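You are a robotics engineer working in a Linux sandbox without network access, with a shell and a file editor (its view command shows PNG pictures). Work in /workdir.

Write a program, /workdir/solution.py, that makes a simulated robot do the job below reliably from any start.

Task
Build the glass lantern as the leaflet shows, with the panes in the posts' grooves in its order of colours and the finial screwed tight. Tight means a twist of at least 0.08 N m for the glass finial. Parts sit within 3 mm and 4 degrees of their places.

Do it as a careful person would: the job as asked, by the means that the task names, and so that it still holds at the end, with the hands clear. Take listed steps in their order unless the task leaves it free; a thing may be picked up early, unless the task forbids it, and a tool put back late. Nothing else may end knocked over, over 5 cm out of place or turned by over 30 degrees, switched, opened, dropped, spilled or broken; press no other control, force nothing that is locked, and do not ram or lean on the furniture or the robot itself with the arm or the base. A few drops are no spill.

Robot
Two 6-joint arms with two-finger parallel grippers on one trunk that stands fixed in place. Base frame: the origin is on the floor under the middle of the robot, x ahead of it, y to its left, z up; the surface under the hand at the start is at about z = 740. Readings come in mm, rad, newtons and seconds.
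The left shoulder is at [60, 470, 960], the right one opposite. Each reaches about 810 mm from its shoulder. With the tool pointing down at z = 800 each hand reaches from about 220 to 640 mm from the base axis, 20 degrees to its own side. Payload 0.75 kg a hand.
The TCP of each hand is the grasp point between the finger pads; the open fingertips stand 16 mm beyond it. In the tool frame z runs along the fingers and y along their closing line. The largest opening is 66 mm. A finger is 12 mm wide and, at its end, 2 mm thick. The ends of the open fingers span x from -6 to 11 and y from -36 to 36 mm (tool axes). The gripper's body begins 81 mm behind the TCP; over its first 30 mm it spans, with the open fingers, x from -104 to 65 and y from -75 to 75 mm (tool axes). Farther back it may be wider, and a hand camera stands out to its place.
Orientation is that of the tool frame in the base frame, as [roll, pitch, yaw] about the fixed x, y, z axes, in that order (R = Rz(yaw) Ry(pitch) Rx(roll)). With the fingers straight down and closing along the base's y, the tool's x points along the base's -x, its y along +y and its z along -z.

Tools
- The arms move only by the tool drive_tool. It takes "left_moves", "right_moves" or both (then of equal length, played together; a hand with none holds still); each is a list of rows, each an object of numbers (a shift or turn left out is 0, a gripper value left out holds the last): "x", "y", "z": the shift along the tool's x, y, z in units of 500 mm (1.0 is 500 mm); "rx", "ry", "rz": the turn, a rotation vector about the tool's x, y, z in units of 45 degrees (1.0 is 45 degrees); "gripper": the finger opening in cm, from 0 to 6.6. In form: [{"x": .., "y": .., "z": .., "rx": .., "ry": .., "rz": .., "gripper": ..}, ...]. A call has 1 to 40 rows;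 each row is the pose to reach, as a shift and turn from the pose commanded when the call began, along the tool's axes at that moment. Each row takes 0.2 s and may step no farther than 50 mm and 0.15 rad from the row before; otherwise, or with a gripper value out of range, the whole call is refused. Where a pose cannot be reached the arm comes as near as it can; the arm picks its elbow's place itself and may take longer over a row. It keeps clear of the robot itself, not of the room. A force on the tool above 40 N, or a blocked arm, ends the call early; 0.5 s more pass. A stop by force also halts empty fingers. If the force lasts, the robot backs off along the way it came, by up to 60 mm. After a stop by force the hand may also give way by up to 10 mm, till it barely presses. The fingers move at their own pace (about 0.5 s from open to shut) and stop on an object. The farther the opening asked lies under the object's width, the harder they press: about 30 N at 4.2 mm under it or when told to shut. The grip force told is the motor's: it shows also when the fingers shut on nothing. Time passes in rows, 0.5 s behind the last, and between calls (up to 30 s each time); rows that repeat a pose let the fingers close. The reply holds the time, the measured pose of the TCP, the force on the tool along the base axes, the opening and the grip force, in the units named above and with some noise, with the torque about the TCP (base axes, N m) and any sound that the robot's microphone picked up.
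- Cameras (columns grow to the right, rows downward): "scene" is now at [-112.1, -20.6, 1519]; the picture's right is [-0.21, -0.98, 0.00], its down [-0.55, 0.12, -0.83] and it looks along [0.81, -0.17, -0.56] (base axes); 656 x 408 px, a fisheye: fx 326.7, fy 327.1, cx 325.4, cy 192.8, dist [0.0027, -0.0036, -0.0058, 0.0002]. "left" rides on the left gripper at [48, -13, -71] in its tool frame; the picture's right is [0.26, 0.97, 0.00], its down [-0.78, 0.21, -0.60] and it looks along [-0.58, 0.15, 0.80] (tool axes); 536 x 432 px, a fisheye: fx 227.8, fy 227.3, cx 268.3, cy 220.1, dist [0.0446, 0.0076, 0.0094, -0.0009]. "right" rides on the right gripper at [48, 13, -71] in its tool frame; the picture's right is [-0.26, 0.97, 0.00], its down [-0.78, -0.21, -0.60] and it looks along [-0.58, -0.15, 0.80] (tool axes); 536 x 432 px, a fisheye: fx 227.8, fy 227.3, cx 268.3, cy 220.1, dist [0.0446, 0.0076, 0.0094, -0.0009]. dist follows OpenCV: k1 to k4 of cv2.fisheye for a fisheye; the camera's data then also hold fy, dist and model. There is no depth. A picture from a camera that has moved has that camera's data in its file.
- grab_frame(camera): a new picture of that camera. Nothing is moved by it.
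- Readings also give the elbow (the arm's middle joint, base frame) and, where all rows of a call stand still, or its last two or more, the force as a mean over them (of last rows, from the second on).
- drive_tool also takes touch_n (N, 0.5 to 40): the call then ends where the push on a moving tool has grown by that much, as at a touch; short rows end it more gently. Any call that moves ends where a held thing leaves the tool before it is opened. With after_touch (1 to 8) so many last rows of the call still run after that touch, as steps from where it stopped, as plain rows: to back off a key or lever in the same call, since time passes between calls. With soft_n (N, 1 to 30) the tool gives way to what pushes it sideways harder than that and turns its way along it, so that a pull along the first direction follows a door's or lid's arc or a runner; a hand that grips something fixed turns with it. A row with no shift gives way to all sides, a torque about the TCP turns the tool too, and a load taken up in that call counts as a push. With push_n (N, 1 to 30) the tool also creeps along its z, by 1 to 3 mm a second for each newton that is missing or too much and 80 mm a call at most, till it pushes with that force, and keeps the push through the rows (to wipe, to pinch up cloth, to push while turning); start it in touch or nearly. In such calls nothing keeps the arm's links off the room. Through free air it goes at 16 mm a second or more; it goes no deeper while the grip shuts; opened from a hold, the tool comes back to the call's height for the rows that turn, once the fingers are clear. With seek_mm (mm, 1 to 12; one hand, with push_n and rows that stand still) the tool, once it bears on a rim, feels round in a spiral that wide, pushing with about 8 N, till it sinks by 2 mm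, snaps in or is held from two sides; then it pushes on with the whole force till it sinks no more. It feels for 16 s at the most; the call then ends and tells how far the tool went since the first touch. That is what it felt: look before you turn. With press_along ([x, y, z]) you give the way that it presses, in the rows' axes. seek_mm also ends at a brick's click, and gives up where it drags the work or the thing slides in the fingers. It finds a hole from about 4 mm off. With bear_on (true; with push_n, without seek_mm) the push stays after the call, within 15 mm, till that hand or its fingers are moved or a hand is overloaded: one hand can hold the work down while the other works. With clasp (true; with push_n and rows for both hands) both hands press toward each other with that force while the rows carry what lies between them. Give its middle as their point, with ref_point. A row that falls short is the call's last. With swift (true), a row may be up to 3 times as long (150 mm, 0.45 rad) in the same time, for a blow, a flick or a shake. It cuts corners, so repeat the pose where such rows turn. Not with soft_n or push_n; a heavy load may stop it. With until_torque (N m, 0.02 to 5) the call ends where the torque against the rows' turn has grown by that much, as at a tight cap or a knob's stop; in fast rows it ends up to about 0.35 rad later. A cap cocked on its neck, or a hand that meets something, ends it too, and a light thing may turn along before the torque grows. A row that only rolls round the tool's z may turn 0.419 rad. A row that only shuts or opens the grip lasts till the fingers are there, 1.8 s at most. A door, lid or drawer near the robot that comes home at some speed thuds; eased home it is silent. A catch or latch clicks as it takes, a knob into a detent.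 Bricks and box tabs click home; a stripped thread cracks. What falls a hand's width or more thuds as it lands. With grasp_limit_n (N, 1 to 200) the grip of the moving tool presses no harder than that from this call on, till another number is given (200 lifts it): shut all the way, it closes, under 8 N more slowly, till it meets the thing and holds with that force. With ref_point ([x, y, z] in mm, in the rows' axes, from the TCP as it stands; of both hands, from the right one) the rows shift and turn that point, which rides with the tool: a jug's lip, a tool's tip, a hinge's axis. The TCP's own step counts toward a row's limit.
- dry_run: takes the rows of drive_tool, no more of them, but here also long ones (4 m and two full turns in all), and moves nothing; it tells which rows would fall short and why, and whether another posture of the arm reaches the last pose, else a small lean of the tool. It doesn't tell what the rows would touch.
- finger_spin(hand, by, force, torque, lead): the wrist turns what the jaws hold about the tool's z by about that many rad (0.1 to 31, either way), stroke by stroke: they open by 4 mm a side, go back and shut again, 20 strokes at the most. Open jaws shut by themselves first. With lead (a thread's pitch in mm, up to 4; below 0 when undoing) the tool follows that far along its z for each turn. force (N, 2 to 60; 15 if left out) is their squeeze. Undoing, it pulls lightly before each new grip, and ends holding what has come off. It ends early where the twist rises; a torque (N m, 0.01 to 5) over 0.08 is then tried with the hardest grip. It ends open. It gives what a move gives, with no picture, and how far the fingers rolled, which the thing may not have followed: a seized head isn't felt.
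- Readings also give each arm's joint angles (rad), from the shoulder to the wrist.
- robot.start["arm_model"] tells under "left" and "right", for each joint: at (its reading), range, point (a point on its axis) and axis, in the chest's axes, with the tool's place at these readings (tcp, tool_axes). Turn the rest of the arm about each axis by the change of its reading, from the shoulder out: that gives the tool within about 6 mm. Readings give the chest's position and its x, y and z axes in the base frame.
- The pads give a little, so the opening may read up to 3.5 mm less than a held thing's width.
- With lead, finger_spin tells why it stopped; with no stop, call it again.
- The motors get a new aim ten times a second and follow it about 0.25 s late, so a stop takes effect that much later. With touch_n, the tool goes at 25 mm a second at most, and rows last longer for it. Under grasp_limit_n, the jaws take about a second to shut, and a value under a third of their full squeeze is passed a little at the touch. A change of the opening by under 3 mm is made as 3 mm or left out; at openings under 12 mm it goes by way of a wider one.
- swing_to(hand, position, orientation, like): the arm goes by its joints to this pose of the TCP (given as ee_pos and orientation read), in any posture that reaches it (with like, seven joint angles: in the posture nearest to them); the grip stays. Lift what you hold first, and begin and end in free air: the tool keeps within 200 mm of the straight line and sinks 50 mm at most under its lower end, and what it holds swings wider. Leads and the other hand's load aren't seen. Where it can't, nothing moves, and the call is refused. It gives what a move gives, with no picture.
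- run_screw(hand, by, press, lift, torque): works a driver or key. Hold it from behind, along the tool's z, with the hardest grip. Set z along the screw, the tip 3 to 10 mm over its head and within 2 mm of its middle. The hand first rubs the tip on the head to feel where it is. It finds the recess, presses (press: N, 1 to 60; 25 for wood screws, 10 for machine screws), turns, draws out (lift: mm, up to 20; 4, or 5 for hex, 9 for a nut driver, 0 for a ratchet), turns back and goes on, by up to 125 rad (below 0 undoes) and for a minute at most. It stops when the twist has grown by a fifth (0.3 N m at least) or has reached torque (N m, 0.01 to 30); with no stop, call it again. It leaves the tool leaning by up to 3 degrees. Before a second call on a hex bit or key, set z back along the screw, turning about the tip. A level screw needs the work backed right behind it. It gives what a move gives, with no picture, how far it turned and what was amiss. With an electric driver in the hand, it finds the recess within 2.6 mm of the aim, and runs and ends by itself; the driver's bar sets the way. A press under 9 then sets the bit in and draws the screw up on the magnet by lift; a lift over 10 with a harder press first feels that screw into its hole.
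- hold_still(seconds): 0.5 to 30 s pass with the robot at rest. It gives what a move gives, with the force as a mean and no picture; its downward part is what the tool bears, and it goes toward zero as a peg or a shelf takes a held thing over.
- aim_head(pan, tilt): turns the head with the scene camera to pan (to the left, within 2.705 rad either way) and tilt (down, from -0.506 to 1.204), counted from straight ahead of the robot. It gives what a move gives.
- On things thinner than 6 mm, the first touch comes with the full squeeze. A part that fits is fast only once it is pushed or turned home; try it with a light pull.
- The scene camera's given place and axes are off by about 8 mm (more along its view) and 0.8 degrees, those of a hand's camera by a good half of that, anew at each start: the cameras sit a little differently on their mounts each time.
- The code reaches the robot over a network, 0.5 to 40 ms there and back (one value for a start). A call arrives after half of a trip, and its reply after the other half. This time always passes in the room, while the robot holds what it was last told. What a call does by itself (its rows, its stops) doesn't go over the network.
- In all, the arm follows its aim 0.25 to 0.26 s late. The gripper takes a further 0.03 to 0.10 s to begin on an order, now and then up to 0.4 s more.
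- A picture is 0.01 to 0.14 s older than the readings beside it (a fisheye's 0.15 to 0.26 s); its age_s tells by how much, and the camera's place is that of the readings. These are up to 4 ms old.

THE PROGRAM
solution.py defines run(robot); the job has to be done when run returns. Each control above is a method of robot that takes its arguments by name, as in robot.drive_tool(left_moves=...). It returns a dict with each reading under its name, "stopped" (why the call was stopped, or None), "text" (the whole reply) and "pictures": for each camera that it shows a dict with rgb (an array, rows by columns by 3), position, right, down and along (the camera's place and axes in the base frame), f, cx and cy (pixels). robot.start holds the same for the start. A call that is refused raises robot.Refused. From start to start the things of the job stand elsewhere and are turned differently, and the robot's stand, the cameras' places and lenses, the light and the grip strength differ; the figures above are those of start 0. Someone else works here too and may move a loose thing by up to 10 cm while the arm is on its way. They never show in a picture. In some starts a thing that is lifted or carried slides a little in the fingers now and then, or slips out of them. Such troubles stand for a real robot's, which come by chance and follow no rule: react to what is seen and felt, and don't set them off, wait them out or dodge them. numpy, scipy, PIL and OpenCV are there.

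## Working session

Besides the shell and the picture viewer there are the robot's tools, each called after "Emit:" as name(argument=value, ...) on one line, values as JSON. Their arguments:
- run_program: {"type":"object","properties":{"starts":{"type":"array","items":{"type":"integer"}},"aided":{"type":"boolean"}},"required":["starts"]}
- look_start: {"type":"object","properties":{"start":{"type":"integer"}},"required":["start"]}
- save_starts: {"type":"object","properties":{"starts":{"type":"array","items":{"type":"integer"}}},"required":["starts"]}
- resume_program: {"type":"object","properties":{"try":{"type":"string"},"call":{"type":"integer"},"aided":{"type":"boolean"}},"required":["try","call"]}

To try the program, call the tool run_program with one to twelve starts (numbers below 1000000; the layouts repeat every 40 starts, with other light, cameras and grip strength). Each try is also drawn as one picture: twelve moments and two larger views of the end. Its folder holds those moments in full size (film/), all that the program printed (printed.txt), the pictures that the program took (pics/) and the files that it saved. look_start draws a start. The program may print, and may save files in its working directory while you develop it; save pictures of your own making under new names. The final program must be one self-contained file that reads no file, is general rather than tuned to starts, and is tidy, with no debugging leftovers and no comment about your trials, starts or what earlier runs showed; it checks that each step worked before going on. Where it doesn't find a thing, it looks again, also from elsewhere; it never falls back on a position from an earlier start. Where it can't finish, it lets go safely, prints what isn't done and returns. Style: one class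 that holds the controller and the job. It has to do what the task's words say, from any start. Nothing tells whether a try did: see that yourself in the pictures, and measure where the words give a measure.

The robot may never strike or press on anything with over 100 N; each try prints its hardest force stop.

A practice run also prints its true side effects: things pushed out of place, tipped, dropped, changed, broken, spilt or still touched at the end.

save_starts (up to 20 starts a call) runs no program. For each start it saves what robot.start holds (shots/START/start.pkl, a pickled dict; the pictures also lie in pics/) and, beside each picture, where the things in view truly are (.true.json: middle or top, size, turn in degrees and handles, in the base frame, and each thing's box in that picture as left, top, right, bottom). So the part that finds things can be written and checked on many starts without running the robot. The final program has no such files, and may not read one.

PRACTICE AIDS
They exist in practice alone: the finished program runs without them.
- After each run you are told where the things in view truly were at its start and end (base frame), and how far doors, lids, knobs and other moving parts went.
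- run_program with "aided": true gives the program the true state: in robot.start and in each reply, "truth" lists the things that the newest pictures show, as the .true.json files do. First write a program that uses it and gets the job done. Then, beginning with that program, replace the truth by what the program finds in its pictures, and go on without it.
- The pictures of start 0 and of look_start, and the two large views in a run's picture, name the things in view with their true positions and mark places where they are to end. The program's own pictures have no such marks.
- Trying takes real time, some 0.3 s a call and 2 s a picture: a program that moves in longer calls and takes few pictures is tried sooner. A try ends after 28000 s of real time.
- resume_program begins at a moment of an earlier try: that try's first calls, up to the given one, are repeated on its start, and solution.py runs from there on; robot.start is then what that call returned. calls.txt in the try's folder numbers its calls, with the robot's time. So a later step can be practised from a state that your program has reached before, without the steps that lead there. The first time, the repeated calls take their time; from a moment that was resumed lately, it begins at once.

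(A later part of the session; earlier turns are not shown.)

```bash
cd /workdir; cat src/c_vision* src/d_move*
```

```text
    # ------------------------------------------------------------------ seeing

    def picture(self, camera):
        """A new picture, with maps of its colours and of the distance to edges of eight directions."""
        data = self.robot.grab_frame(camera=camera)["pictures"][camera]
        if camera == "scene":
            axes = Rotation.from_matrix(np.c_[data["right"], data["down"], data["along"]])
            self.nodes["head"].pose = frame(data["position"], axes.as_rotvec())
        rgb = cv2.GaussianBlur(np.asarray(data["rgb"], np.float32), (0, 0), 0.6)
        view = SimpleNamespace(camera=camera, dist=data["dist"], focal=np.array([data["f"], data["fy"]]),
                               centre=np.array([data["cx"], data["cy"]]), pose=self.pose(camera),
                               rgb=rgb, robot=self.robot_solids(camera))
        rows, columns = np.mgrid[:rgb.shape[0], :rgb.shape[1]]
        view.open = np.hypot(columns - data["cx"], rows - data["cy"]) < 1.13 * data["f"]
        view.open[:4], view.open[-4:], view.open[:, :4], view.open[:, -4:] = False, False, False, False

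        dx, dy = (cv2.Sobel(100 * np.log(rgb + 30), cv2.CV_32F, *d) for d in ((1, 0), (0, 1)))
        edge = cv2.Canny(dx.astype(np.int16), dy.astype(np.int16), 20, 36, L2gradient=True) > 0
        normal = 0.5 * np.arctan2(2 * (dx * dy).sum(2), (dx * dx - dy * dy).sum(2))
        view.gaps = np.stack([cv2.distanceTransform(
            np.uint8(~(edge & (np.abs(wrap(normal - i * np.pi / 8, np.pi)) < 0.4))), cv2.DIST_L2, 3) for i in range(8)])

        if camera not in self.casts:
            top = grid(np.arange(270, 650, 10), np.arange(-450, 451, 10), (TABLE,))
            at = pixels(view, project(view, carry(inv(view.pose), top)))
            tones = rgb[at][view.open[at]]
            self.casts[camera] = np.median(tones[tones[:, 2] >= np.median(tones[:, 2])], axis=0)
        even = rgb / self.casts[camera]
        plain = rgb[view.open & (even.max(2) < 1.15 * even.min(2))]
        white = np.median(plain[plain[:, 1] > 0.6 * np.percentile(plain[:, 1], 95)], axis=0)
        logs = np.log((rgb + 4) / white)
        tint = np.dstack([logs.mean(2), logs[..., 0] - logs[..., 1], logs[..., 1] - logs[..., 2]])
        view.colours = {name: 1 / (1 + (np.square((tint - mean) / spread).sum(2) / 4) ** 2)
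                        for name, (mean, spread) in COLOURS.items()}
        view.colours["glass"] = np.max([view.colours[c] for c in AROUND], axis=0)
        return view

    def marks(self, view, names, pose, spacing=3.0):
        """Edge points and coloured points of the parts that show if the first has this pose in the camera."""
        eye, back = inv(pose)[:3, 3], inv(self.pose(names[0]))
        edges, paint = [], {}
        for name in names:
            node, m = self.nodes[name], back @ self.pose(name)
            edges.append(carry(m, node.shape.edges))
            for body in node.shape.outlines:
                corners = carry(m, body.corners)
                order = cv2.convexHull(np.float32(project(view, carry(pose, corners))), returnPoints=False)[:, 0]
                edges.append(rim(corners[order]))
            for colour, points in node.shape.paint.items():
                paint.setdefault(node.colour or colour, []).append(carry(m, points))
        edges = np.concatenate(edges)
        cuts = edges[:, :1] + np.linspace(0, 1, 5)[:, None] * (edges[:, 1:] - edges[:, :1])
        edges = np.stack([cuts[:, :-1], cuts[:, 1:]], 2).reshape(-1, 2, 3)
        ends = project(view, carry(pose, edges))
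        lengths = np.linalg.norm(ends[:, 1] - ends[:, 0], axis=1) + 1e-6
        points, runs = along(edges, lengths, int(np.clip(lengths.sum() / spacing, 30, 600)))

        own = [placed(body, back) for body in self.solids(names)]
        to_part = inv(view.pose @ pose)
        others = [placed(body, to_part) for body in self.solids(self.parts(names))]
        robot = [placed(body, to_part) for body in view.robot]

        def shows(p):
            inside = view.open[pixels(view, project(view, carry(pose, p)))]
            return inside & ~hidden(eye, p, others, -0.3) & ~hidden(eye, p, robot, 1.5)

        facing = ~hidden(eye, points, own, -0.3)
        keep = facing & shows(points)
        paint = {colour: exposed(eye, np.concatenate(p), own) for colour, p in paint.items()}
        return SimpleNamespace(points=points[keep], runs=runs[keep], share=keep.sum() / max(facing.sum(), 1),
                               paint={colour: p[shows(p)] for colour, p in paint.items()})

    def rate(self, view, marks, poses, slack, usable=None):
        """How well each of many poses fits, from 0 to 1, by edges within some pixels and by colour."""
        usable = view.open if usable is None else usable
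        hits = count = 0
        for colour, points in marks.paint.items():
            at = pixels(view, project(view, carry(poses, points)))
            hits, count = hits + (view.colours[colour][at] * usable[at]).sum(1), count + usable[at].sum(1)
        by_colour = (hits + 0.15) / (count + 0.5)
        if slack is None:
            return by_colour, count
        step = slice(None, None, 1 + len(marks.points) // 160)
        uv = project(view, carry(poses, marks.points[step]))
        run = project(view, carry(poses, (marks.points + marks.runs)[step])) - uv
        way = np.rint(np.arctan2(run[..., 1], run[..., 0]) * 8 / np.pi + 4).astype(int) % 8
        at = pixels(view, uv)
        by_edges = (usable[at] / (1 + np.square(view.gaps[(way,) + at] / slack))).sum(1) / (usable[at].sum(1) + 2)
        return 0.65 * by_edges + 0.35 * by_colour, count

    def anneal(self, rate, guesses, spread, slack):
        """Improves a crowd of guesses with ever finer steps; gives them back, the best first."""
        while True:
            scores = rate(guesses, max(slack, 1.2))
            order = np.argsort(-scores)
            if slack < 1.2:
                return guesses[order], scores[order]
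            slack, spread, best = slack * 0.55, spread * 0.55, guesses[order[:50]]
            steps = self.random.normal(size=(500, guesses.shape[1])) @ spread.T
            guesses = np.r_[best, np.tile(best, (10, 1)) + steps]

    def edge_offsets(self, view, uv, normals, reach):
        """Pixels along each normal to the nearest clear edge, and that edge's strength."""
        steps = np.arange(-reach - 1.5, reach + 1.51, 0.5)
        profile = 0
        for aside in (-1, 0, 1):
            at = np.float32((uv + aside * normals[:, ::-1] * (-1, 1))[:, None] + steps[:, None] * normals[:, None])
            profile = profile + cv2.remap(view.rgb, at[..., 0], at[..., 1], cv2.INTER_CUBIC) / 3
        profile = 100 * profile / (profile.mean(1, keepdims=True) + 30)
        slope, steps = np.linalg.norm(profile[:, 3:] - profile[:, :-3], axis=2) / 1.5, steps[1:-2] + 0.25
        peaks = np.where((slope[:, 1:-1] >= slope[:, :-2]) & (slope[:, 1:-1] > slope[:, 2:]), slope[:, 1:-1], 0)
        i, k = (np.sqrt(peaks) * np.exp(-np.square(steps[1:-1] / reach))).argmax(1), np.arange(len(uv))
        a, b, c = slope[k, i], slope[k, i + 1], slope[k, i + 2]
        return steps[i + 1] + np.clip(0.25 * (a - c) / np.minimum(a - 2 * b + c, -1e-6), -0.5, 0.5), peaks[k, i]

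    def refine(self, view, marks, prior, doubt, shift):
        """Draws a pose (as a shift from the prior) onto the edges; also gives what the edges tell about it."""
        stiffness = np.linalg.inv(doubt)
        for reach in (3.0, 2.0, 1.5, 1.5):
            pose = prior @ twist(shift)
            uv = project(view, carry(pose, marks.points))
            run = project(view, carry(pose, marks.points + 0.1 * marks.runs)) - uv
            normals = run[:, ::-1] * (-1, 1) / (np.linalg.norm(run, axis=1)[:, None] + 1e-9)
            nudges = np.array([0.01, 0.01, 0.01, 1e-4, 1e-4, 1e-4])
            moved = project(view, carry(pose @ twist(np.diag(nudges)), marks.points)) - uv
            slopes = ((moved * normals).sum(2) / nudges[:, None]).T
            offsets, strength = self.edge_offsets(view, uv, normals, reach)
            trust, step = np.clip((strength - 2.5) / 5, 0, 1), np.zeros(6)
            for _ in range(3):
                weights = trust / (1 + np.square((offsets - slopes @ step) / (0.45 * reach))) ** 2 / 0.8
                told = slopes.T @ (slopes * weights[:, None])
                step = np.linalg.solve(told + stiffness, slopes.T @ (weights * offsets) - stiffness @ shift)
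            shift = shift + step
        return shift, told, np.mean((strength > 3) * np.exp(-np.square(offsets - slopes @ step)))

    def fit(self, view, marks, prior, doubt):
        """The best pose near the prior, or None if too little of the part is in sight."""
        if len(marks.points) < 12:
            return None
        spread = np.linalg.cholesky(doubt)
        stiffness = np.linalg.inv(doubt)
        uv = project(view, carry(np.r_[prior @ twist(spread.T), [prior]], marks.points))
        blur = np.sqrt(np.square(uv[:6] - uv[6]).sum((0, 2)).mean())

        def rate(shifts, slack):
            return self.rate(view, marks, prior @ twist(shifts), slack)[0] - 0.004 * (shifts @ stiffness * shifts).sum(1)

        def settle(start):
            shift, told, quality = self.refine(view, marks, prior, doubt, start)
            colour, count = self.rate(view, marks, (prior @ twist(shift))[None], None)
            colour, surprise = colour[0] if np.any(count) else 0.5, shift @ stiffness @ shift
            return SimpleNamespace(shift=shift, told=told, quality=quality, colour=colour, surprise=surprise,
                                   score=quality + 0.3 * colour - 0.004 * surprise)

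        best = settle(np.zeros(6))
        if blur > 1.0:
            guesses = 1.3 * self.random.normal(size=(int(min(150 * blur, 2000)), 6)) @ spread.T
            starts = list(self.anneal(rate, guesses, 0.8 * spread, 0.5 * blur)[0][[0, 10]])
            lengthwise = best.shift + np.outer(np.linspace(-3, 3, 90), np.eye(6)[2] * np.sqrt(doubt[2, 2]))
            starts.append(lengthwise[rate(lengthwise, 2.0).argmax()])
            best = max([best] + [settle(start) for start in starts], key=lambda f: f.score)
        return best

    def believe(self, view, name, prior, doubt, fit, floor):
        """Puts a fit into the filter, which trusts it no better than the floor (mm)."""
        told = fit.told + 1e-3 * np.linalg.inv(doubt)
        noise = np.linalg.inv(told)
        measured = fit.shift + noise @ np.linalg.solve(doubt, fit.shift)
        g = self.sensitivity(view.camera, name)
        self.correct(g, measured, noise + np.diag(np.square([floor] * 3 + [floor / 100] * 3)))
        view.pose = self.pose(view.camera)

    def match(self, view, names, floor=0.1, jumped=False):
        """Measures parts as one body.  True if seen, False if missing, None if out of sight."""
        node = self.nodes[names[0]]
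        prior, doubt = self.between(view.camera, names[0]), self.doubt(view.camera, names[0])
        marks = self.marks(view, names, prior)
        fit = self.fit(view, marks, prior, doubt) if marks.share > 0.25 or len(marks.points) > 50 else None
        if fit is None:
            return None
        if not jumped and (fit.quality < 0.55 or node.parent in TOOLS):
            jump = self.jump(names[0])
            other = self.fit(view, marks, prior, doubt + jump)
            if other.score > fit.score + 0.04 and other.quality > 0.5:
                self.note("jump", names[0], other.shift, fit.score, other.score)
                node.pose = node.pose @ twist(jump @ np.linalg.solve(doubt + jump, other.shift))
                self.cov[node.slot, node.slot] += jump
                return self.match(view, names, floor, True)
        seen = fit.quality > 0.45 and fit.quality + fit.colour > 0.8 and fit.surprise < 60
        self.report(view, names[0], marks, fit, seen)
        if seen:
            self.believe(view, names[0], prior, doubt, fit, floor)
        return seen

    def drift(self, name, shift, turn):
        """The doubt about a part that may have been pushed this far.  Off its foot on the table it may also rock."""
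        pose, model = self.pose(name), self.nodes[name].shape
        rock = 0.06 * (pose[2, 3] > TABLE + 3)
        sigma = (shift, shift, 40 * rock, rock, rock, max(turn * bool(model.period), 2 * rock))
        spread = adjoint(inv(pose) @ upright(*(pose @ model.middle)[:3, 3])) * sigma
        return spread @ spread.T

    def jump(self, name):
        """How far a part may have gone unnoticed: been pushed, slid between the fingers, or rocked in its seat."""
        node = self.nodes[name]
        if node.parent is None:
            return self.drift(name, 6, 0.06)
        if node.parent in TOOLS:
            spread = adjoint(inv(node.pose) @ frame(PAD)) * (3, 0.3, 7, 0.01, 0.08, 0.01)
        else:
            spread = np.diag((1, 1, 2, 0.04, 0.04, 0.04))
        return spread @ spread.T

    def look(self, camera, *wanted):
        """Takes a picture and measures the large things in it, then the wanted parts.  Tells what was seen."""
        view = self.picture(camera)
        if camera in SIDE and self.doubt(camera, f"{camera} tool")[:3, :3].trace() > 9:
            self.match_fingers(view)
        large = [n for n in LARGE if self.nodes[n].found and self.nodes[n].parent is None]
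        if large and self.doubt(camera, large[0])[3:5, 3:5].trace() > 0.01 ** 2:
            self.match(view, [m for n in large for m in self.family(n)], 2.0)
        view.seen = {}
        for name in large:
            whole = name.endswith("stand")
            view.seen[name] = self.match(view, self.family(name) if whole else [name], 1.0 if whole else 0.1)
        for name in wanted:
            if name not in view.seen:
                view.seen[name] = self.match(view, [name])
        return view

    def report(self, *a):
        pass

    def match_fingers(self, view):
        """Measures how the camera sits on its hand, by the fingers in its picture."""
        tool, edges = f"{view.camera} tool", FINGER_EDGES + (0, self.opening[view.camera] / 2, 0)
        edges = np.r_[edges, edges * (1, -1, 1)]
        points, runs = along(edges, np.linalg.norm(edges[:, 1] - edges[:, 0], axis=1), 200)
        marks = SimpleNamespace(points=points, runs=runs, paint={}, share=1)
        prior, doubt = self.between(view.camera, tool), self.doubt(view.camera, tool)
        fit = self.fit(view, marks, prior, doubt)
        self.report(view, tool, marks, fit, fit.quality > 0.4)
        if fit.quality > 0.4:
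            self.believe(view, tool, prior, doubt, fit, 0.4)

    def search(self, name, views, floor=0, tilt=0, near=None):
        """Likely poses of a part that rests this high with this tilt, by several pictures at once."""
        node, names = self.nodes[name], self.family(name)
        rest, back, paint, edges = resting(node.shape, floor, tilt), inv(self.pose(name)), {}, []
        for n in names:
            member, m = self.nodes[n], back @ self.pose(n)
            edges.append(carry(m, member.shape.edges))
            for colour, points in member.shape.paint.items():
                shown = exposed(1000 * rest[2, :3], points, member.shape.solids)
                paint.setdefault(member.colour or colour, []).append(carry(m, shown))
        edges = np.concatenate(edges)
        points, runs = along(edges, np.linalg.norm(edges[:, 1] - edges[:, 0], axis=1), 150 if node.shape.period else 24)
        marks = SimpleNamespace(points=points, runs=runs, paint={c: np.concatenate(p) for c, p in paint.items()})
        total = sum(len(p) for p in marks.paint.values())
        masks = [self.sight(view, names, TABLE + floor + 18) for view in views]

        def lying(guesses):
            return frame(guesses * (1, 1, 0), guesses * (0, 0, 1)) @ rest

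        def rate(guesses, slack):
            poses = lying(guesses)
            rated = [self.rate(v, marks, inv(v.pose) @ poses, slack, m) for v, m in zip(views, masks)]
            return sum(s * n for s, n in rated) / (sum(n for _, n in rated) + 0.3 * total)

        step, turn = (10, 0.2) if node.shape.period else (4, 0.6)
        period = 2 * np.pi if 0 < tilt < np.pi else node.shape.period or turn
        guesses = grid(np.arange(180, 760, step), np.arange(-520, 580, step),
                       heading(self.pose(name)) + np.arange(-period / 2, period / 2, turn))
        if near is not None:
            guesses = guesses[np.linalg.norm(guesses[:, :2] - near, axis=1) < 240]
        scores = np.concatenate([rate(part, None) for part in np.array_split(guesses, 1 + len(guesses) // 4000)])
        guesses, finds = guesses[np.argsort(-scores)], []
        for _ in range(1 if name in LARGE else 4 if near is None else 2):
            finds.append(self.anneal(rate, guesses[:800], np.diag([step, step, 0.75 * turn]), 4.0)[0][0])
            guesses = guesses[np.linalg.norm(guesses[:, :2] - finds[-1][:2], axis=1) > 35]
        finds = lying(np.array(finds))
        return list((finds[:, None] @ POST_WAYS[:8 if tilt > 1 else 4]).reshape(-1, 4, 4) if name in POSTS else finds)

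    def sight(self, view, names, height):
        """Where in a picture neither the robot nor other parts hide what is at this height."""
        covered = np.uint8(~view.open)
        for body in self.solids(self.parts(names)) + view.robot:
            corners = carry(inv(view.pose), np.maximum(body.corners, (-np.inf, -np.inf, height)))
            pairs = corners[:, None] + np.linspace(0, 1, 4)[:, None, None, None] * (corners - corners[:, None])
            ahead = pairs[pairs[..., 2] > 5]
            if len(ahead) and body.corners[:, 2].max() > height:
                cv2.fillConvexPoly(covered, cv2.convexHull(np.int32(project(view, ahead))), 1)
        return cv2.dilate(covered, np.ones((3, 3), np.uint8)) == 0

    def likeness(self, name, views, pose):
        """How well edges and colours show the part in this pose, from 0 to 2, over the pictures that have it in sight."""
        marks = []
        with self.imagine(name, inv(self.pose(self.nodes[name].parent)) @ pose):
            doubt = self.drift(name, 4, 0.02) + np.diag(np.square((0.1, 0.1, 1, 0.004, 0.004, 0.004)))
            for view in views:
                prior = inv(view.pose) @ pose
                shown = self.marks(view, self.family(name), prior)
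                if shown.share > 0.4 and (fit := self.fit(view, shown, prior, doubt)):
                    marks.append(fit.quality + fit.colour)
        return sum(marks) / (len(marks) + 0.05)

    def report_search(self, *a):
        pass

    def enter_parts(self):
        """The parts of the kit, and how posts and panes stand in their stands."""
        for name in ("plinth", "roof", "post stand", "pane stand", "tea light", "finial"):
            self.add(name, None, np.eye(4), np.zeros(6), name)
        for name, x in zip(POSTS, (-82.5, -27.5, 27.5, 82.5)):
            self.add(name, "post stand", upright(x, 0, 8), (0.7, 0.7, 0.2, 0.012, 0.012, 0.03), "post")
            self.nodes[name].notches = np.zeros(4)
        for name, (x, y, _) in zip(PANES, square(55.5, 39, 0)):
            self.add(name, "pane stand", upright(x, y, 6), (1.5, 1.0, 0.2, 0.03, 0.003, 0.015), "pane")
        for name, kind in PLACES.items():
            self.add(name, None, np.eye(4), np.zeros(6), kind)

    # ------------------------------------------------------------------ moving

    def angles(self, hand, tool=None):
        """True joint angles: the present ones, or those for a tool pose."""
        if tool is None:
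            return self.joints[hand] + self.nodes[f"{hand} arm"].offset
        return inverse(hand, inv(self.pose(f"{hand} shoulder")) @ tool)

    def tool_at(self, hand, q):
        return self.pose(f"{hand} shoulder") @ forward(hand, q)[0]

    def tool(self, hand):
        return self.pose(f"{hand} tool")

    def send(self, hand, commands, grip=None, **options):
        """Plays commanded joint angles as rows.  Tells if they ended at a touch that was waited for."""
        back = inv(forward(hand, self.aim[hand])[0])
        rows = []
        for q in commands:
            step = untwist(back @ forward(hand, q)[0]) / np.repeat((500, np.pi / 4), 3)
            rows.append(dict(zip(("x", "y", "z", "rx", "ry", "rz"), step.tolist())))
            if grip is not None:
                rows[-1]["gripper"] = float(grip) / 10
        stop = self.play(hand, rows, commands[-1], **options)
        if stop and not ("touch_n" in options and "left the tool" not in stop):
            raise Setback(stop)
        return bool(stop)

    def play(self, hand, rows, end, **options):
        stop = self.take(self.robot.drive_tool(**{f"{hand}_moves": rows}, **options))["stopped"]
        self.aim[hand] = self.joints[hand] if stop else end
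        return stop

    def roll(self, hand, angle, step, **options):
        """Turns the wrist alone toward an angle, counted clockwise from above.  Tells if a twist stopped it."""
        sign = -SIDE[hand]
        turn = np.clip(angle - sign * self.aim[hand][5], -36 * step, 36 * step)
        turns = np.r_[np.linspace(0, turn, 2 + int(abs(turn) / step))[1:], turn, turn]
        rows = [{"rz": float(t / (np.pi / 4))} for t in turns]
        stop = self.play(hand, rows, self.aim[hand] + sign * turn * np.eye(6)[5], **options)
        if stop and "torque" not in stop:
            raise Setback(stop)
        return bool(stop)

    def drive(self, hand, path, grip=None, free=True, pace=40.0, **options):
        """Follows true joint angles, leading each joint by as much as it sticks.  Tells if no touch ended that."""
        offset = self.nodes[f"{hand} arm"].offset
        at = before = self.joints[hand]
        commands = [self.aim[hand]]
        for q in path:
            change = q - offset - at
            goal = np.where(np.abs(change) > 0.0008, q - offset - SAG + STICK * np.sign(change), commands[-1])
            at = np.where(np.abs(change) > 0.0008, q - offset, at)
            last, count = commands[-1], 1
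            while True:
                tools = [forward(hand, last + (goal - last) * i / count)[0] for i in range(count + 1)]
                steps = np.array([untwist(inv(a) @ b) for a, b in zip(tools, tools[1:])])
                need = max(np.linalg.norm(steps[:, :3], axis=1).max() / pace, np.linalg.norm(steps[:, 3:], axis=1).max() / 0.135)
                if need <= 1:
                    break
                count = max(count + 1, int(count * need))
            commands += [last + (goal - last) * (i + 1) / count for i in range(count)]
        commands = commands[1:] + commands[-1:]
        for start in range(0, len(commands), 40):
            if self.send(hand, commands[start:start + 40], grip, **options):
                return False
        if free:
            gain = np.clip(0.45 + 5 * np.abs(at - before).max(), 0, 1)
            self.aim[hand] = commands[-1] + gain * (self.joints[hand] - at)
        return True

    def line(self, hand, start, end, step=20.0):
        """Joint angles along a straight line between two tool poses."""
        shift = untwist(inv(start) @ end)
        count = int(max(np.linalg.norm(shift[:3]) / step, np.linalg.norm(shift[3:]) / 0.1)) + 1
        return [self.angles(hand, start @ twist(shift * (i + 1) / count)) for i in range(count)]

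    def pushing(self, hand, tool, point, force):
        """The pose to aim at for the soft arm to push with this force at this point while the tool stays."""
        q = self.angles(hand, tool)
        _, points, axes = forward(hand, q)
        return self.tool_at(hand, q + np.cross(axes, point - points) @ force / STIFFNESS)

    def slide(self, hand, end, step=20.0, **options):
        self.drive(hand, self.line(hand, self.tool(hand), end, step), **options)

    def grip(self, hand, opening, **options):
        self.send(hand, [self.aim[hand]] * 3, opening, **options)
        return self.opening[hand]

    def room(self, hand, without=()):
        """The parts that an arm must keep off, and the one that it holds."""
        held = self.family(f"{hand} tool")[1:]
        names = self.parts(list(without) + held)
        cloud = np.concatenate([np.zeros((1, 3))] + [carry(self.pose(n), self.nodes[n].shape.cloud) for n in names])
        load = [placed(body, self.between(f"{hand} tool", n)) for n in self.parts() if n in held
                for body in self.nodes[n].shape.solids]
        return SimpleNamespace(cloud=cloud, load=load)

    def clearance(self, hand, q, cloud, bodies):
        """Least distance of bodies on the tool, and of the arm itself, from points and from the table."""
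        tool, points, _ = forward(hand, q)
        shoulder = self.pose(f"{hand} shoulder")
        tool, points = shoulder @ tool, carry(shoulder, points)
        near, least = carry(inv(tool), cloud), 60.0
        for body in bodies:
            within = near[((near > body.corners.min(0) - least) & (near < body.corners.max(0) + least)).all(1)]
            if len(within):
                least = min(least, (within @ body.faces[:, :3].T + body.faces[:, 3]).max(1).min())
            least = min(least, (body.corners @ tool[2, :3]).min() + tool[2, 3] - TABLE + 4)
        for a, b in ((points[2], points[3]), (points[3], tool[:3, 3] - 120 * tool[:3, 2])):
            t = np.clip((cloud - a) @ (b - a) / ((b - a) @ (b - a)), 0, 1)
            least = min(least, np.linalg.norm(cloud - a - t[:, None] * (b - a), axis=1).min() - 55, b[2] - TABLE - 55)
        return least

    def travel(self, hand, end, grip=None):
        """Goes to a tool pose through free air: straight in the joints, or else over the top."""
        room, start = self.room(hand), self.angles(hand)
        low, high = np.array([JOINT_LOW, JOINT_HIGH]) + self.nodes[f"{hand} arm"].offset
        goal = np.clip(self.angles(hand, end), low, high)
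        bodies = gripper_solids(hand, self.opening[hand]) + room.load
        needed = min(20, *(self.clearance(hand, q, room.cloud, bodies) - 3 for q in (start, goal)))

        def raised(q, height):
            return np.clip(self.angles(hand, upright(z=height) @ self.tool_at(hand, q)), low, high)

        def drawn_in(q, share):
            return q + share * (self.angles(hand, self.parking(hand)) - q) * (0, 1, 1, 0, 0, 0)

        routes = [[]] + [[raised(start, h), raised(goal, h)] for h in (30, 60, 100, 150)]
        routes += [[raised(start, h), drawn_in(raised(start, h), 0.7), drawn_in(raised(goal, h), 0.7), raised(goal, h)]
                   for h in (60, 150)]
        best, best_gap = None, -np.inf
        for route in routes:
            stops = [start, *route, goal]
            gap = min(self.clearance(hand, a + (b - a) * t, room.cloud, bodies) for a, b in zip(stops, stops[1:])
                      for t in np.linspace(0, 1, 3 + int(np.abs(b - a).max() / 0.05)))
            if gap > best_gap:
                best, best_gap = stops, gap
            if gap >= needed:
                break
        if best_gap < min(needed, 5):
            raise Setback("there is no free way for the arm")
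        self.drive(hand, best[1:], grip)

    def rise_clear(self, hand):
        """Draws the hand straight up until it is free."""
        room = self.room(hand)
        bodies = gripper_solids(hand, self.opening[hand]) + room.load
        for height in range(20, 160, 15):
            end = upright(z=height) @ self.tool(hand)
            if self.clearance(hand, self.angles(hand, end), room.cloud, bodies) > 12:
                break
        self.slide(hand, end, 6)

    def parking(self, hand):
        return upright(260, 470 * SIDE[hand], 1050, -0.87 * SIDE[hand]) @ leaning(0.7)

    def park(self, hand):
        self.travel(hand, self.parking(hand))

    def unfold(self):
        """Takes both arms aside, out of the head's sight."""
        for hand in SIDE:
            self.aim[hand] = self.joints[hand] - SAG
            self.drive(hand, [self.angles(hand, self.parking(hand))], OPEN)
        self.take(self.robot.aim_head(pan=0.0, tilt=0.87))
```

```bash
cd /workdir; cat src/e_plan* src/f_find*
```

```text
    # ------------------------------------------------------------------ planning

    def ease(self, hand, tools, rise=0.0):
        """How far within the joints' ranges each tool pose is, also if raised.  Half a unit is plenty."""
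        back = inv(self.pose(f"{hand} shoulder"))
        q = np.array([inverse(hand, back @ upright(z=z) @ tools) for z in {0.0, rise}]) - self.nodes[f"{hand} arm"].offset
        ease = (np.minimum(q - JOINT_LOW, JOINT_HIGH - q) * (3, 4, 0.82, 3, 1.5, 3)).min((0, -1))
        return np.where(is_poised(tools), np.minimum(ease, 0.55), -1)

    def options(self, name):
        """The grasps that suit a part as it lies.  For a fallen one the hand should lean little, now and when it is raised."""
        kind = self.nodes[name].kind
        if not self.is_fallen(name):
            return self.grasps[kind]
        every = self.grasps[f"fallen {kind}"]
        poses = every.poses[is_poised(self.pose(name) @ every.poses)]
        cost = np.square((self.pose(name) @ poses)[:, 2, :2]) @ (0.4, 2) + 0.3 * np.square(np.minimum(poses[:, 2, 2], 0) + 1)
        return SimpleNamespace(poses=poses, cost=cost, width=every.width, opening=every.opening)

    def rate_grasps(self, hand, name, seats, rise, options=None):
        """How good each grasp is for taking a part from where it is to each of the seats; -1 if out of reach."""
        options = options or self.options(name)
        return worth(np.minimum(self.ease(hand, self.pose(name) @ options.poses, 35),
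                                self.ease(hand, seats[..., None, :, :] @ options.poses, rise)), options)

    def plan(self, name, seats, rise, finish=None, base=None, bonus=0.0, options=None, without=(), hands=tuple(SIDE)):
        """The best hand, grasp and seat (on the base) with room for the gripper at both ends; None if there is none."""
        options, places = options or self.options(name), self.pose(base) @ seats
        if not len(seats) * len(options.poses):
            return None
        scores = np.array([self.rate_grasps(hand, name, places, rise, options) for hand in hands])
        turns = Rotation.from_matrix(places[:, :3, :3] @ self.pose(name)[:3, :3].T).magnitude()
        merit = np.where(scores > -1, scores + (bonus - 0.01 * turns)[:, None], -np.inf)
        cloud = self.room("left", [*without, *([] if self.is_fallen(name) else self.family(name))]).cloud

        def has_room(hand, tool):
            return self.clearance(hand, self.angles(hand, tool), cloud, gripper_solids(hand, options.opening)) > 4

        for _ in range(400):
            i, j, k = np.unravel_index(merit.argmax(), merit.shape)
            hand, grasp = hands[i], options.poses[k]
            if merit[i, j, k] == -np.inf:
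                break
            if not has_room(hand, self.pose(name) @ grasp):
                merit[i, :, k] = -np.inf
            elif has_room(hand, places[j] @ grasp):
                return SimpleNamespace(name=name, hand=hand, grasp=grasp, options=options, seat=seats[j],
                                       finish=finish, score=scores[i, j, k], merit=merit[i, j, k])
            merit[i, j, k] = -np.inf
        return None

    def gap(self, name, places, other, poses):
        """How far apart two parts would be in these poses, taken as boxes."""
        def beyond(m, own, far):
            return (np.abs(m[..., :3, 3]) - own.half - np.abs(m[..., :3, :3]) @ far.half).max(-1)

        own, far = self.nodes[name].shape, self.nodes[other].shape
        m = inv(places @ own.middle) @ poses @ far.middle
        return np.maximum(beyond(m, own, far), beyond(inv(m), far, own))

    def gaps(self, name, places, others):
        return np.min([self.gap(name, places, n, self.pose(n)) for n in others], 0)

    def on_table(self, name, places):
        model = self.nodes[name].shape
        corners = carry(places @ model.middle, grid(*np.outer(model.half, (-1, 1))))
        return (corners[..., 0] > np.polyval(self.front, corners[..., 1])).all(1)

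    def rate_sites(self):
        """Places for the plinth, the present one first, and what speaks against each for posts and finial."""
        x, y, yaw = grid(np.arange(290, 420, 12), np.arange(-120, 80, 12), np.arange(9) * QUARTER / 9).T
        sites = upright(x, y, TABLE, yaw)
        sites = np.r_[[self.pose("plinth")], sites[self.on_table("plinth", sites) & (self.gaps("plinth", sites, ["post stand"]) > 18)]]
        posts = [loss(self.rate_grasps("left", name, sites[:, None] @ POST_SEATS, 35).max(-1)) for name in POSTS]
        total = 0.5 * np.min([sum(posts[i][:, k] for i, k in enumerate(order)) for order in permutations(range(4))], 0)
        screwing = {hand: loss(self.ease(hand, sites @ upright(z=205) @ leaning(0), 30)) for hand in SIDE}
        total += 3 * np.minimum(*screwing.values()) + 0.4 * screwing["left" if self.pose("finial")[1, 3] > 0 else "right"]
        total[1:] += 0.06 * 3 ** self.moves["plinth"]
        total[1:] += 0.08 * sum(self.gaps("plinth", sites[1:], [n]) < 15 for n in LOOSE if self.nodes[n].parent is None)
        return sites, total

    def rate_stand_places(self):
        """Places for the pane stand, the present one first, and what speaks against each for the parts behind it.

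        It is moved mainly along its length, so that a push on its end can take it back."""
        stand, home = self.pose("pane stand"), self.pose("stand's home")

        def hindrance(name):
            plan = self.plan(name, self.pose(name)[None], 35, without=PANES if name == "finial" else ())
            return 2 * min(plan.score + 0.1 if plan else -0.9, 0) ** 2

        behind = [n for n in SMALL if self.nodes[n].parent is None and self.pose(n)[0, 3] > home[0, 3]
                  and self.gaps("pane stand", stand, [n]) < 120 and hindrance(n) > 0.02]
        towards = np.sign((inv(home) @ (SHOULDER[0], -SHOULDER[1], TABLE, 1))[:2])
        length, across, turn = grid((0, 60, 100, 140, 180), (-33, -17, 0, 17, 33), (-0.28, 0, 0.28)).T
        places = home @ upright(yaw=turn) @ upright(length * towards[0], across * towards[1])
        places = np.r_[[stand], places[self.on_table("pane stand", places) & (self.gaps("pane stand", places, ["post stand"]) > 15)]]
        total = np.linalg.norm((places - stand)[:, :2, ::3] * (0.3, 0.0004), axis=1).sum(1)
        total[1:] += 0.08 * 3 ** self.moves["pane stand"]
        for i, place in enumerate(places):
            with self.imagine("pane stand", place):
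                total[i] += sum(map(hindrance, behind))
        return places, total

    def choose_layout(self):
        """Where the pane stand and the plinth should be for the arms to reach all that they need."""
        (sites, by_site), (places, by_place), options = self.rate_sites(), self.rate_stand_places(), self.grasps["pane"]
        slots = np.array([self.nodes[self.pane(colour)].pose for colour in AROUND])
        fitting = self.ease("right", sites[:, None, None] @ PANE_SEATS[:, None] @ options.poses, 125).reshape(len(sites), 4, 2, -1)
        site_free = self.gaps("plinth", sites, ["pane stand"]) > 12
        totals = by_place[:, None] + by_site
        for total, place in zip(totals, places):
            taking = self.ease("right", place @ slots[:, None] @ options.poses, 35)
            panes = [loss(worth(np.minimum(ease, fitting), options).max((2, 3))) for ease in taking]
            total += np.min([sum(panes[i][:, (i + k) % 4] for i in range(4)) for k in range(4)], 0)
            back = place @ upright((inv(place) @ self.pose("stand's home"))[0, 3])
            gaps = np.minimum(*(self.gap("plinth", sites, "pane stand", m) for m in (place, back)))
            place_free = self.gaps("pane stand", place, ["plinth"]) > 8
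            total += 0.002 * np.maximum(50 - gaps, 0) + 99 * ~(site_free | place_free)
            total += 99 * (gaps < np.where(np.arange(len(sites)), 18, 8))
        i, k = np.unravel_index(totals.argmin(), totals.shape)
        return places[i], sites[k]

    def plan_lay_out(self):
        """The next move that sets the table up for building, if any."""
        stand = self.pose("pane stand")
        if not self.moves["pane stand"]:
            self.nodes["stand's home"].pose = stand
        goal, site = self.nodes["stand's goal"].pose, self.nodes["site"].pose = self.choose_layout()
        pull, move = not np.allclose(goal, stand), not np.allclose(site, self.pose("plinth"))
        plans = []
        for name in LOOSE:
            if self.nodes[name].parent is None and (
                    self.gaps("plinth", site, [name]) < (45 if name == "finial" else 15 if move else 0)
                    or pull and self.gaps("pane stand", goal, [name]) < 25):
                plans.append(self.plan_aside(name))
        if move and self.gaps("plinth", site, ["pane stand"]) > 12:
            plans.append(self.plan("plinth", site @ QUARTERS, 30, self.set_down))
        if pull and self.gaps("pane stand", goal, ["plinth"]) > 8:
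            slots = [self.nodes[n].pose for n in PANES]
            edges = np.array([m @ upright(yaw=np.pi * ((m[0, 3] > 0) == (m[0, 0] > 0))) for m in slots])
            plans.append(self.plan("pane stand", goal[None], 35, self.drag, options=held_at(self.grasps["pulling"], edges)))
        if not (move or pull) and (plan := self.plan_loose("finial")) and plan.finish == self.set_down and plan.score > 0.25:
            plans.append(plan)
        return next(filter(None, plans), None)

    def plan_return(self):
        """A push that takes the pane stand back to where it stood, if it is far from there."""
        way = untwist(self.between("pane stand", "stand's home"))
        if not 0 < self.moves["pane stand"] < 6 or np.hypot(*way[:2]) < 42 or abs(way[0]) < 15:
            return None
        end = upright(yaw=np.pi * (way[0] < 0)) @ upright(-108)
        place = self.pose("pane stand") @ upright(way[0], np.clip(way[1], *np.multiply((-0.12, 0.12), abs(way[0]))))
        return self.plan("pane stand", place[None], 35, self.drag, options=held_at(self.grasps["pushing"], end[None]))

    def free_places(self, name, tilt, step, headings):
        """New places on the table for a part with this tilt, and a bonus for the room round each."""
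        node = self.nodes[name]
        x, y, yaw = grid(np.arange(280, 510, step), np.arange(-400, 401, step), np.arange(headings) * 2 * np.pi / headings).T
        places = upright(x, y, 0, yaw) @ resting(node.shape, 0, tilt)
        gaps = np.minimum(self.gaps(name, places, [*self.parts([name]), *PLACES]), self.gaps(name, places, ["site"]) - 45)
        new = np.all([np.linalg.norm((places - m)[:, :2, 3], axis=1) > 30 for m in (self.pose(name), *node.visited)], 0)
        free = self.on_table(name, upright(-15) @ places) & (gaps > 20) & new
        return places[free], 0.003 * np.minimum(gaps[free], 50)

    def plan_relay(self, name, places, bonus, onward):
        """Sets a part down at the best of these places from where there is an onward plan."""
        for _ in range(60):
            if not (plan := self.plan(name, places, 30, self.set_down, bonus=bonus)):
                break
            with self.imagine(name, plan.seat):
                if onward():
                    return plan
            others = np.abs(places - plan.seat)[:, :, 2:].max((1, 2)) > 1e-6
            places, bonus = places[others], bonus[others]
        return None

    def plan_aside(self, name, least=-9.0):
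        """Takes a loose part to a new, free place from where a hand can go on with it, with at least this score."""
        (places, bonus), taking = self.free_places(name, 0, 25, 4), self.grasps[name]
        fitting, use, users = self.grasps["screwing"] if name == "finial" else taking, -1, []
        for hand in SIDE:
            there = self.ease(hand, self.pose("site") @ SEATS[name][:, None] @ fitting.poses, 30).max(0)
            direct = worth(np.minimum(self.ease(hand, places[:, None] @ fitting.poses, 35), there), fitting)
            relayed = worth(np.minimum(self.ease(hand, places[:, None] @ taking.poses, 35), there.max()), taking)
            use = np.maximum(use, np.maximum(direct.max(1), relayed.max(1) - 0.4))
            users += [hand] * bool(there.max() > 0.03)
        good = (use > least) & bool(users)
        return (self.plan_relay(name, places[good], (use + bonus)[good], lambda: self.plan(name, self.pose(name)[None], 35, hands=users))
                or self.plan_lay(name, places[good]))

    def plan_lay(self, name, goals, options=None):
        """Lays a fallen part on its side, turned so that a hand can stand it up at one of the goals from there."""
        if not (self.is_fallen(name) and len(goals)):
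            return None
        model, (places, bonus) = self.nodes[name].shape, self.free_places(name, QUARTER, 40, 12)
        with self.imagine(name, resting(model, 0, QUARTER)):
            raising = options or self.options(name)
        use = [np.minimum(self.ease(hand, places[:, None] @ raising.poses, 35),
                          self.ease(hand, goals[:, None] @ raising.poses, 35).max(0)) for hand in SIDE]
        bonus += worth(np.max(use, 0), raising).max(1)
        if not model.period:
            places = places @ upright(yaw=self.random.integers(12, size=len(places)) * np.pi / 6)
        return self.plan_relay(name, places, bonus, lambda: self.plan(name, goals, 35, options=options))

    def plan_loose(self, name):
        """Fits the tea light, the roof or the finial, by way of a better place if need be."""
        finish, options = (self.start_thread, self.grasps["screwing"]) if name == "finial" else (self.insert, None)
        plan = self.plan(name, SEATS[name], 30, finish, "plinth", options=options)
        score = plan.score if plan else -1
        return (self.plan_aside(name, score + 0.12) if score < 0.2 else None) or plan

    def socket(self, post):
        return np.linalg.norm(POST_SEATS[:, :2, 3] - self.nodes[post].pose[:2, 3], axis=1).argmin()

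    def is_fitted(self, post):
        return post in self.seated and abs(wrap(heading(self.nodes[post].pose) - self.socket(post) * QUARTER)) < 0.7

    def plan_post(self):
        """The post to move next: the hardest one of the best pairing of posts and sockets.

        A post may first be set in the wrong way round, to be taken anew.  One that bars the others changes its socket."""
        taken = {self.socket(n): n for n in POSTS if n in self.seated}
        waiting = tuple(n for n in POSTS if n not in self.seated)
        for name in waiting:
            if self.nodes[name].parent != "post stand":
                free = (np.delete(POST_SEATS, list(taken), 0)[:, None] @ QUARTERS).reshape(-1, 4, 4)
                options = self.grasps["raising" if self.is_fallen(name) else "post"]
                return (self.plan(name, free, 35, self.insert, "plinth", options=options)
                        or self.plan_lay(name, self.pose("plinth") @ free, options))

        @cache
        def plan_for(name, k, without=()):
            seats, bonus = POST_SEATS[k] @ QUARTERS, np.array([0, -0.5, -0.65, -0.5])
            if taken.get(k) == name:
                bonus[np.einsum("kij,ij->k", seats, self.nodes[name].pose).argmax()] = -np.inf
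            return self.plan(name, seats, 35, self.insert, "plinth", bonus, without=without)

        def cost(name, k):
            if taken.get(k) == name and self.is_fitted(name):
                return 0
            plan = plan_for(name, k, waiting)
            return 0.01 + loss(plan.merit) + 0.25 * self.is_fitted(name) + 0.2 * self.moves[name, k] if plan else 9

        pairings = sorted(permutations(range(4)), key=lambda order: sum(map(cost, POSTS, order)))
        for movers, order in product((waiting, taken.values()), pairings):
            pairs = [(n, k) for n, k in zip(POSTS, order) if n in movers and taken.get(k, n) == n and cost(n, k)]
            for pair in sorted(pairs, key=lambda pair: -cost(*pair)):
                if plan := plan_for(*pair):
                    return plan
        return None

    def pane(self, colour):
        return next(name for name in PANES if self.nodes[name].colour == colour)

    def plan_pane(self):
        """The next pane in the leaflet's order.  The first one's side is chosen to suit them all."""
        def plan_for(colour, turn):
            seats = PANE_SEATS.reshape(4, 2, 4, 4)[(AROUND.index(colour) + turn) % 4]
            return self.plan(self.pane(colour), seats, 125, self.glaze, "plinth")

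        def total(turn):
            return sum(loss(plan.score) if plan else 9 for plan in (plan_for(c, turn) for c in AROUND))

        if not self.seated & set(PANES):
            self.turn = min(range(4), key=total)
        return plan_for(next(c for c in FITTING if self.pane(c) not in self.seated), self.turn)

    def next_plan(self):
        """What to take next and what to do with it, in the leaflet's order; None if it is out of reach."""
        if all(self.nodes[n].parent == "post stand" for n in POSTS) and (plan := self.plan_lay_out()):
            return plan
        self.nodes["site"].pose = self.pose("plinth")
        if "tea light" not in self.seated:
            return self.plan_loose("tea light")
        if not all(map(self.is_fitted, POSTS)):
            return self.plan_post()
        if not self.seated >= set(PANES):
            return self.plan_pane()
        if self.nodes["finial"].parent == "roof":
            return self.plan("finial", self.pose("finial")[None], 30, self.tighten, options=self.grasps["screwing"])
        finial = self.plan_loose("finial")
        if finial and finial.finish == self.set_down:
            return finial
        return self.plan_loose("roof") if "roof" not in self.seated else self.plan_return() or finial

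    # ------------------------------------------------------------------ finding

    def survey(self):
        """Finds the table's edge and all parts, and tells the panes' colours and the posts' grooves."""
        views = [self.picture("scene")]
        self.read_front(views[0])
        for name in LARGE:
            self.locate(name, views)
            self.match(views[0], self.family(name), 1.0)
        views += [self.look(hand) for hand in SIDE]
        views.append(self.inspect("right", "pane stand", 0.0))
        self.read_colours(views)
        views += [self.inspect("left", "post stand", side) for side in (-0.7, 0.7)]
        for name in POSTS:
            self.read_grooves(views[-2:], name)
        for name in SMALL:
            self.locate(name, views)

    def report_votes(self, *a):
        pass

    def peer(self, hand, point, towards):
        """Looks down at a point on the table, roughly along a heading."""
        yaw, tilt, distance = grid(towards + np.linspace(-0.4, 0.4, 5), (0.3, 0.5, 0.7), (140, 180, 220)).T
        tools = upright(*point, TABLE + 100, yaw) @ leaning(tilt) @ upright(z=-distance)
        merit = self.ease(hand, tools) - 0.002 * distance - 0.3 * np.abs(yaw - towards) - 0.1 * tilt
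        self.call_in(hand)
        self.travel(hand, tools[np.where(tools[:, 2, 3] > TABLE + 200, merit, -np.inf).argmax()])
        return self.look(hand, *[n for n in SMALL if self.nodes[n].found and self.nodes[n].parent is None])

    def look_round(self, x, y, sides):
        """Looks down at a point with the nearer hand, from this far round to each side."""
        hand = "left" if y > 0 else "right"
        return [self.peer(hand, (x, y), np.arctan2(y - SIDE[hand] * SHOULDER[1], x - SHOULDER[0]) + side) for side in sides]

    def inspect(self, hand, name, side):
        """Looks at a stand from above its front, and from this far round to the side."""
        stand = self.pose(name)
        view = self.peer(hand, stand[:2, 3], wrap(heading(stand) - QUARTER, np.pi) + side)
        return self.confirm(view, name)

    def locate(self, name, views, near=None):
        """Searches for a part in these pictures, then in more from all over the table, till the find is beyond doubt.

        Near the place where it was lost it may also lie toppled or on another part, which takes a close look to tell."""
        node, peered = self.nodes[name], []
        spots = [near] * node.found + [(640, -170), (600, -320), (380, -200), (600, 200), (380, 200)]
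        rests = RESTS.get(node.kind, ()) if node.found else ()
        while True:
            finds = [pose for rest in rests for pose in self.search(name, views, *rest, near)]
            finds += self.search(name, views) if name in LARGE + SMALL else []
            likeness = [self.likeness(name, views, pose) for pose in finds]
            self.report_search(name, finds, likeness)
            pose, likeness = finds[np.argmax(likeness)], max(likeness)
            spot = (pose @ node.shape.middle)[:2, 3]
            close = any(np.linalg.norm(spot - other) < 40 for other in peered)
            if likeness > (1.2 if name in LARGE else 1.33) and (close or not rests) or not spots:
                break
            peered.append(spot if likeness > 1.1 and not close else spots.pop(0))
            views += self.look_round(*peered[-1], (-0.6, 0.6) if rests else (0,))
        if likeness < 1.1:
            raise Setback(f"the {name} cannot be found")
        self.reset(name, None, pose, (0, 0, 0.2, 0.001, 0.001, 0))
        self.cov[node.slot, node.slot] += self.drift(name, 12, 0.06)
        node.notches = np.zeros(4)
        for member in self.family(name):
            self.nodes[member].found = True

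    def read_front(self, view):
        """The table's front edge as a line x(y): the middle one of the lines through its steps from dark to bright."""
        xs, ys = np.arange(170, 370, 2.0), np.arange(-400, 401, 40.0)
        at = pixels(view, project(view, carry(inv(view.pose), grid(xs, ys, (TABLE,)))))
        tone = view.rgb[at].mean(1).reshape(len(xs), -1)
        edge = xs[2:-2][(tone[4:] - tone[:-4]).argmax(0)]
        slope = np.median((edge[10:] - edge[:-10]) / (ys[10:] - ys[:-10]))
        self.front = (slope, np.median(edge - slope * ys))

    def read_colours(self, views):
        votes = np.zeros((4, 4))
        for view, (i, name) in product(views, enumerate(PANES)):
            pose = inv(view.pose) @ self.pose(name)
            at = pixels(view, project(view, carry(pose, self.marks(view, [name], pose).paint["glass"])))
            votes[i] += [view.colours[colour][at].sum() for colour in AROUND]
        best = max(permutations(range(4)), key=lambda order: votes[range(4), order].sum())
        for name, k in zip(PANES, best):
            self.nodes[name].colour = AROUND[k]
        self.report_votes(votes)

    def read_grooves(self, views, name):
        """Turns a post's model so that its grooves lie where the top has shown notches so far.  Tells if it had to."""
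        node = self.nodes[name]
        kept, notches = node.pose, node.notches
        for view in views:
            best, pose = 0, None
            for quarter in QUARTERS:
                node.pose = kept @ quarter
                prior = inv(view.pose) @ self.pose(name)
                marks = self.marks(view, [name], prior)
                fit = self.fit(view, marks, prior, self.doubt(view.camera, name))
                if fit and len(marks.points) * (fit.quality - 0.4) > best:
                    best, pose = len(marks.points) * (fit.quality - 0.4), prior @ twist(fit.shift) @ inv(quarter)
            if pose is None or hidden(view.pose[:3, 3], carry(view.pose @ pose, square(9, 9, POST_LENGTH)), view.robot, 0).any():
                continue
            spots = np.r_[square(5.5, 5.5, POST_LENGTH)[None], carry(QUARTERS, square(0.7, 1, POST_LENGTH, 6.5))]
            tones = np.log(view.rgb[pixels(view, project(view, carry(pose, spots)))] + 10)
            notches += np.linalg.norm(tones[1:] - np.median(tones[0], axis=0), axis=2).mean(1) ** 0.5
        turn = (notches + np.roll(notches, -1)).argmax()
        self.note("grooves", name, notches * 10, turn)
        node.pose, node.notches = kept @ QUARTERS[turn], np.roll(notches, -turn)
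        return turn > 0

    def confirm(self, view, *names):
        """Makes sure that a picture has shown these parts."""
        for name in names:
            if not view.seen[name]:
                self.doubtful[name] = self.pose(name)[:2, 3], [view]
                raise Setback(f"the {name} is not seen where it should be")
        return view

    def find(self, hand, *names):
        """Measures parts with the hand's camera."""
        return self.confirm(self.look(hand, *names), *names)

    def review(self):
        """Looks the table over afresh, with both arms aside, and searches for what is not where it was."""
        loose = [n for n in self.parts() if self.nodes[n].parent is None]
        views = [self.look(camera, *loose) for camera in ("scene", *SIDE)]
        for name in self.parts():
            seen, doubtful = [view.seen.get(name) for view in views], name in self.doubtful
            near, more = self.doubtful.pop(name, (self.pose(name)[:2, 3], []))
            if name in loose:
                lost = doubtful or seen.count(True) < seen.count(False)
            else:
                standing = name in self.seated or self.nodes[name].parent in TOOLS
                lost = doubtful and not standing and self.likeness(name, views, self.pose(name)) < 1.2
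            if lost:
                self.locate(name, views + more, near)
```

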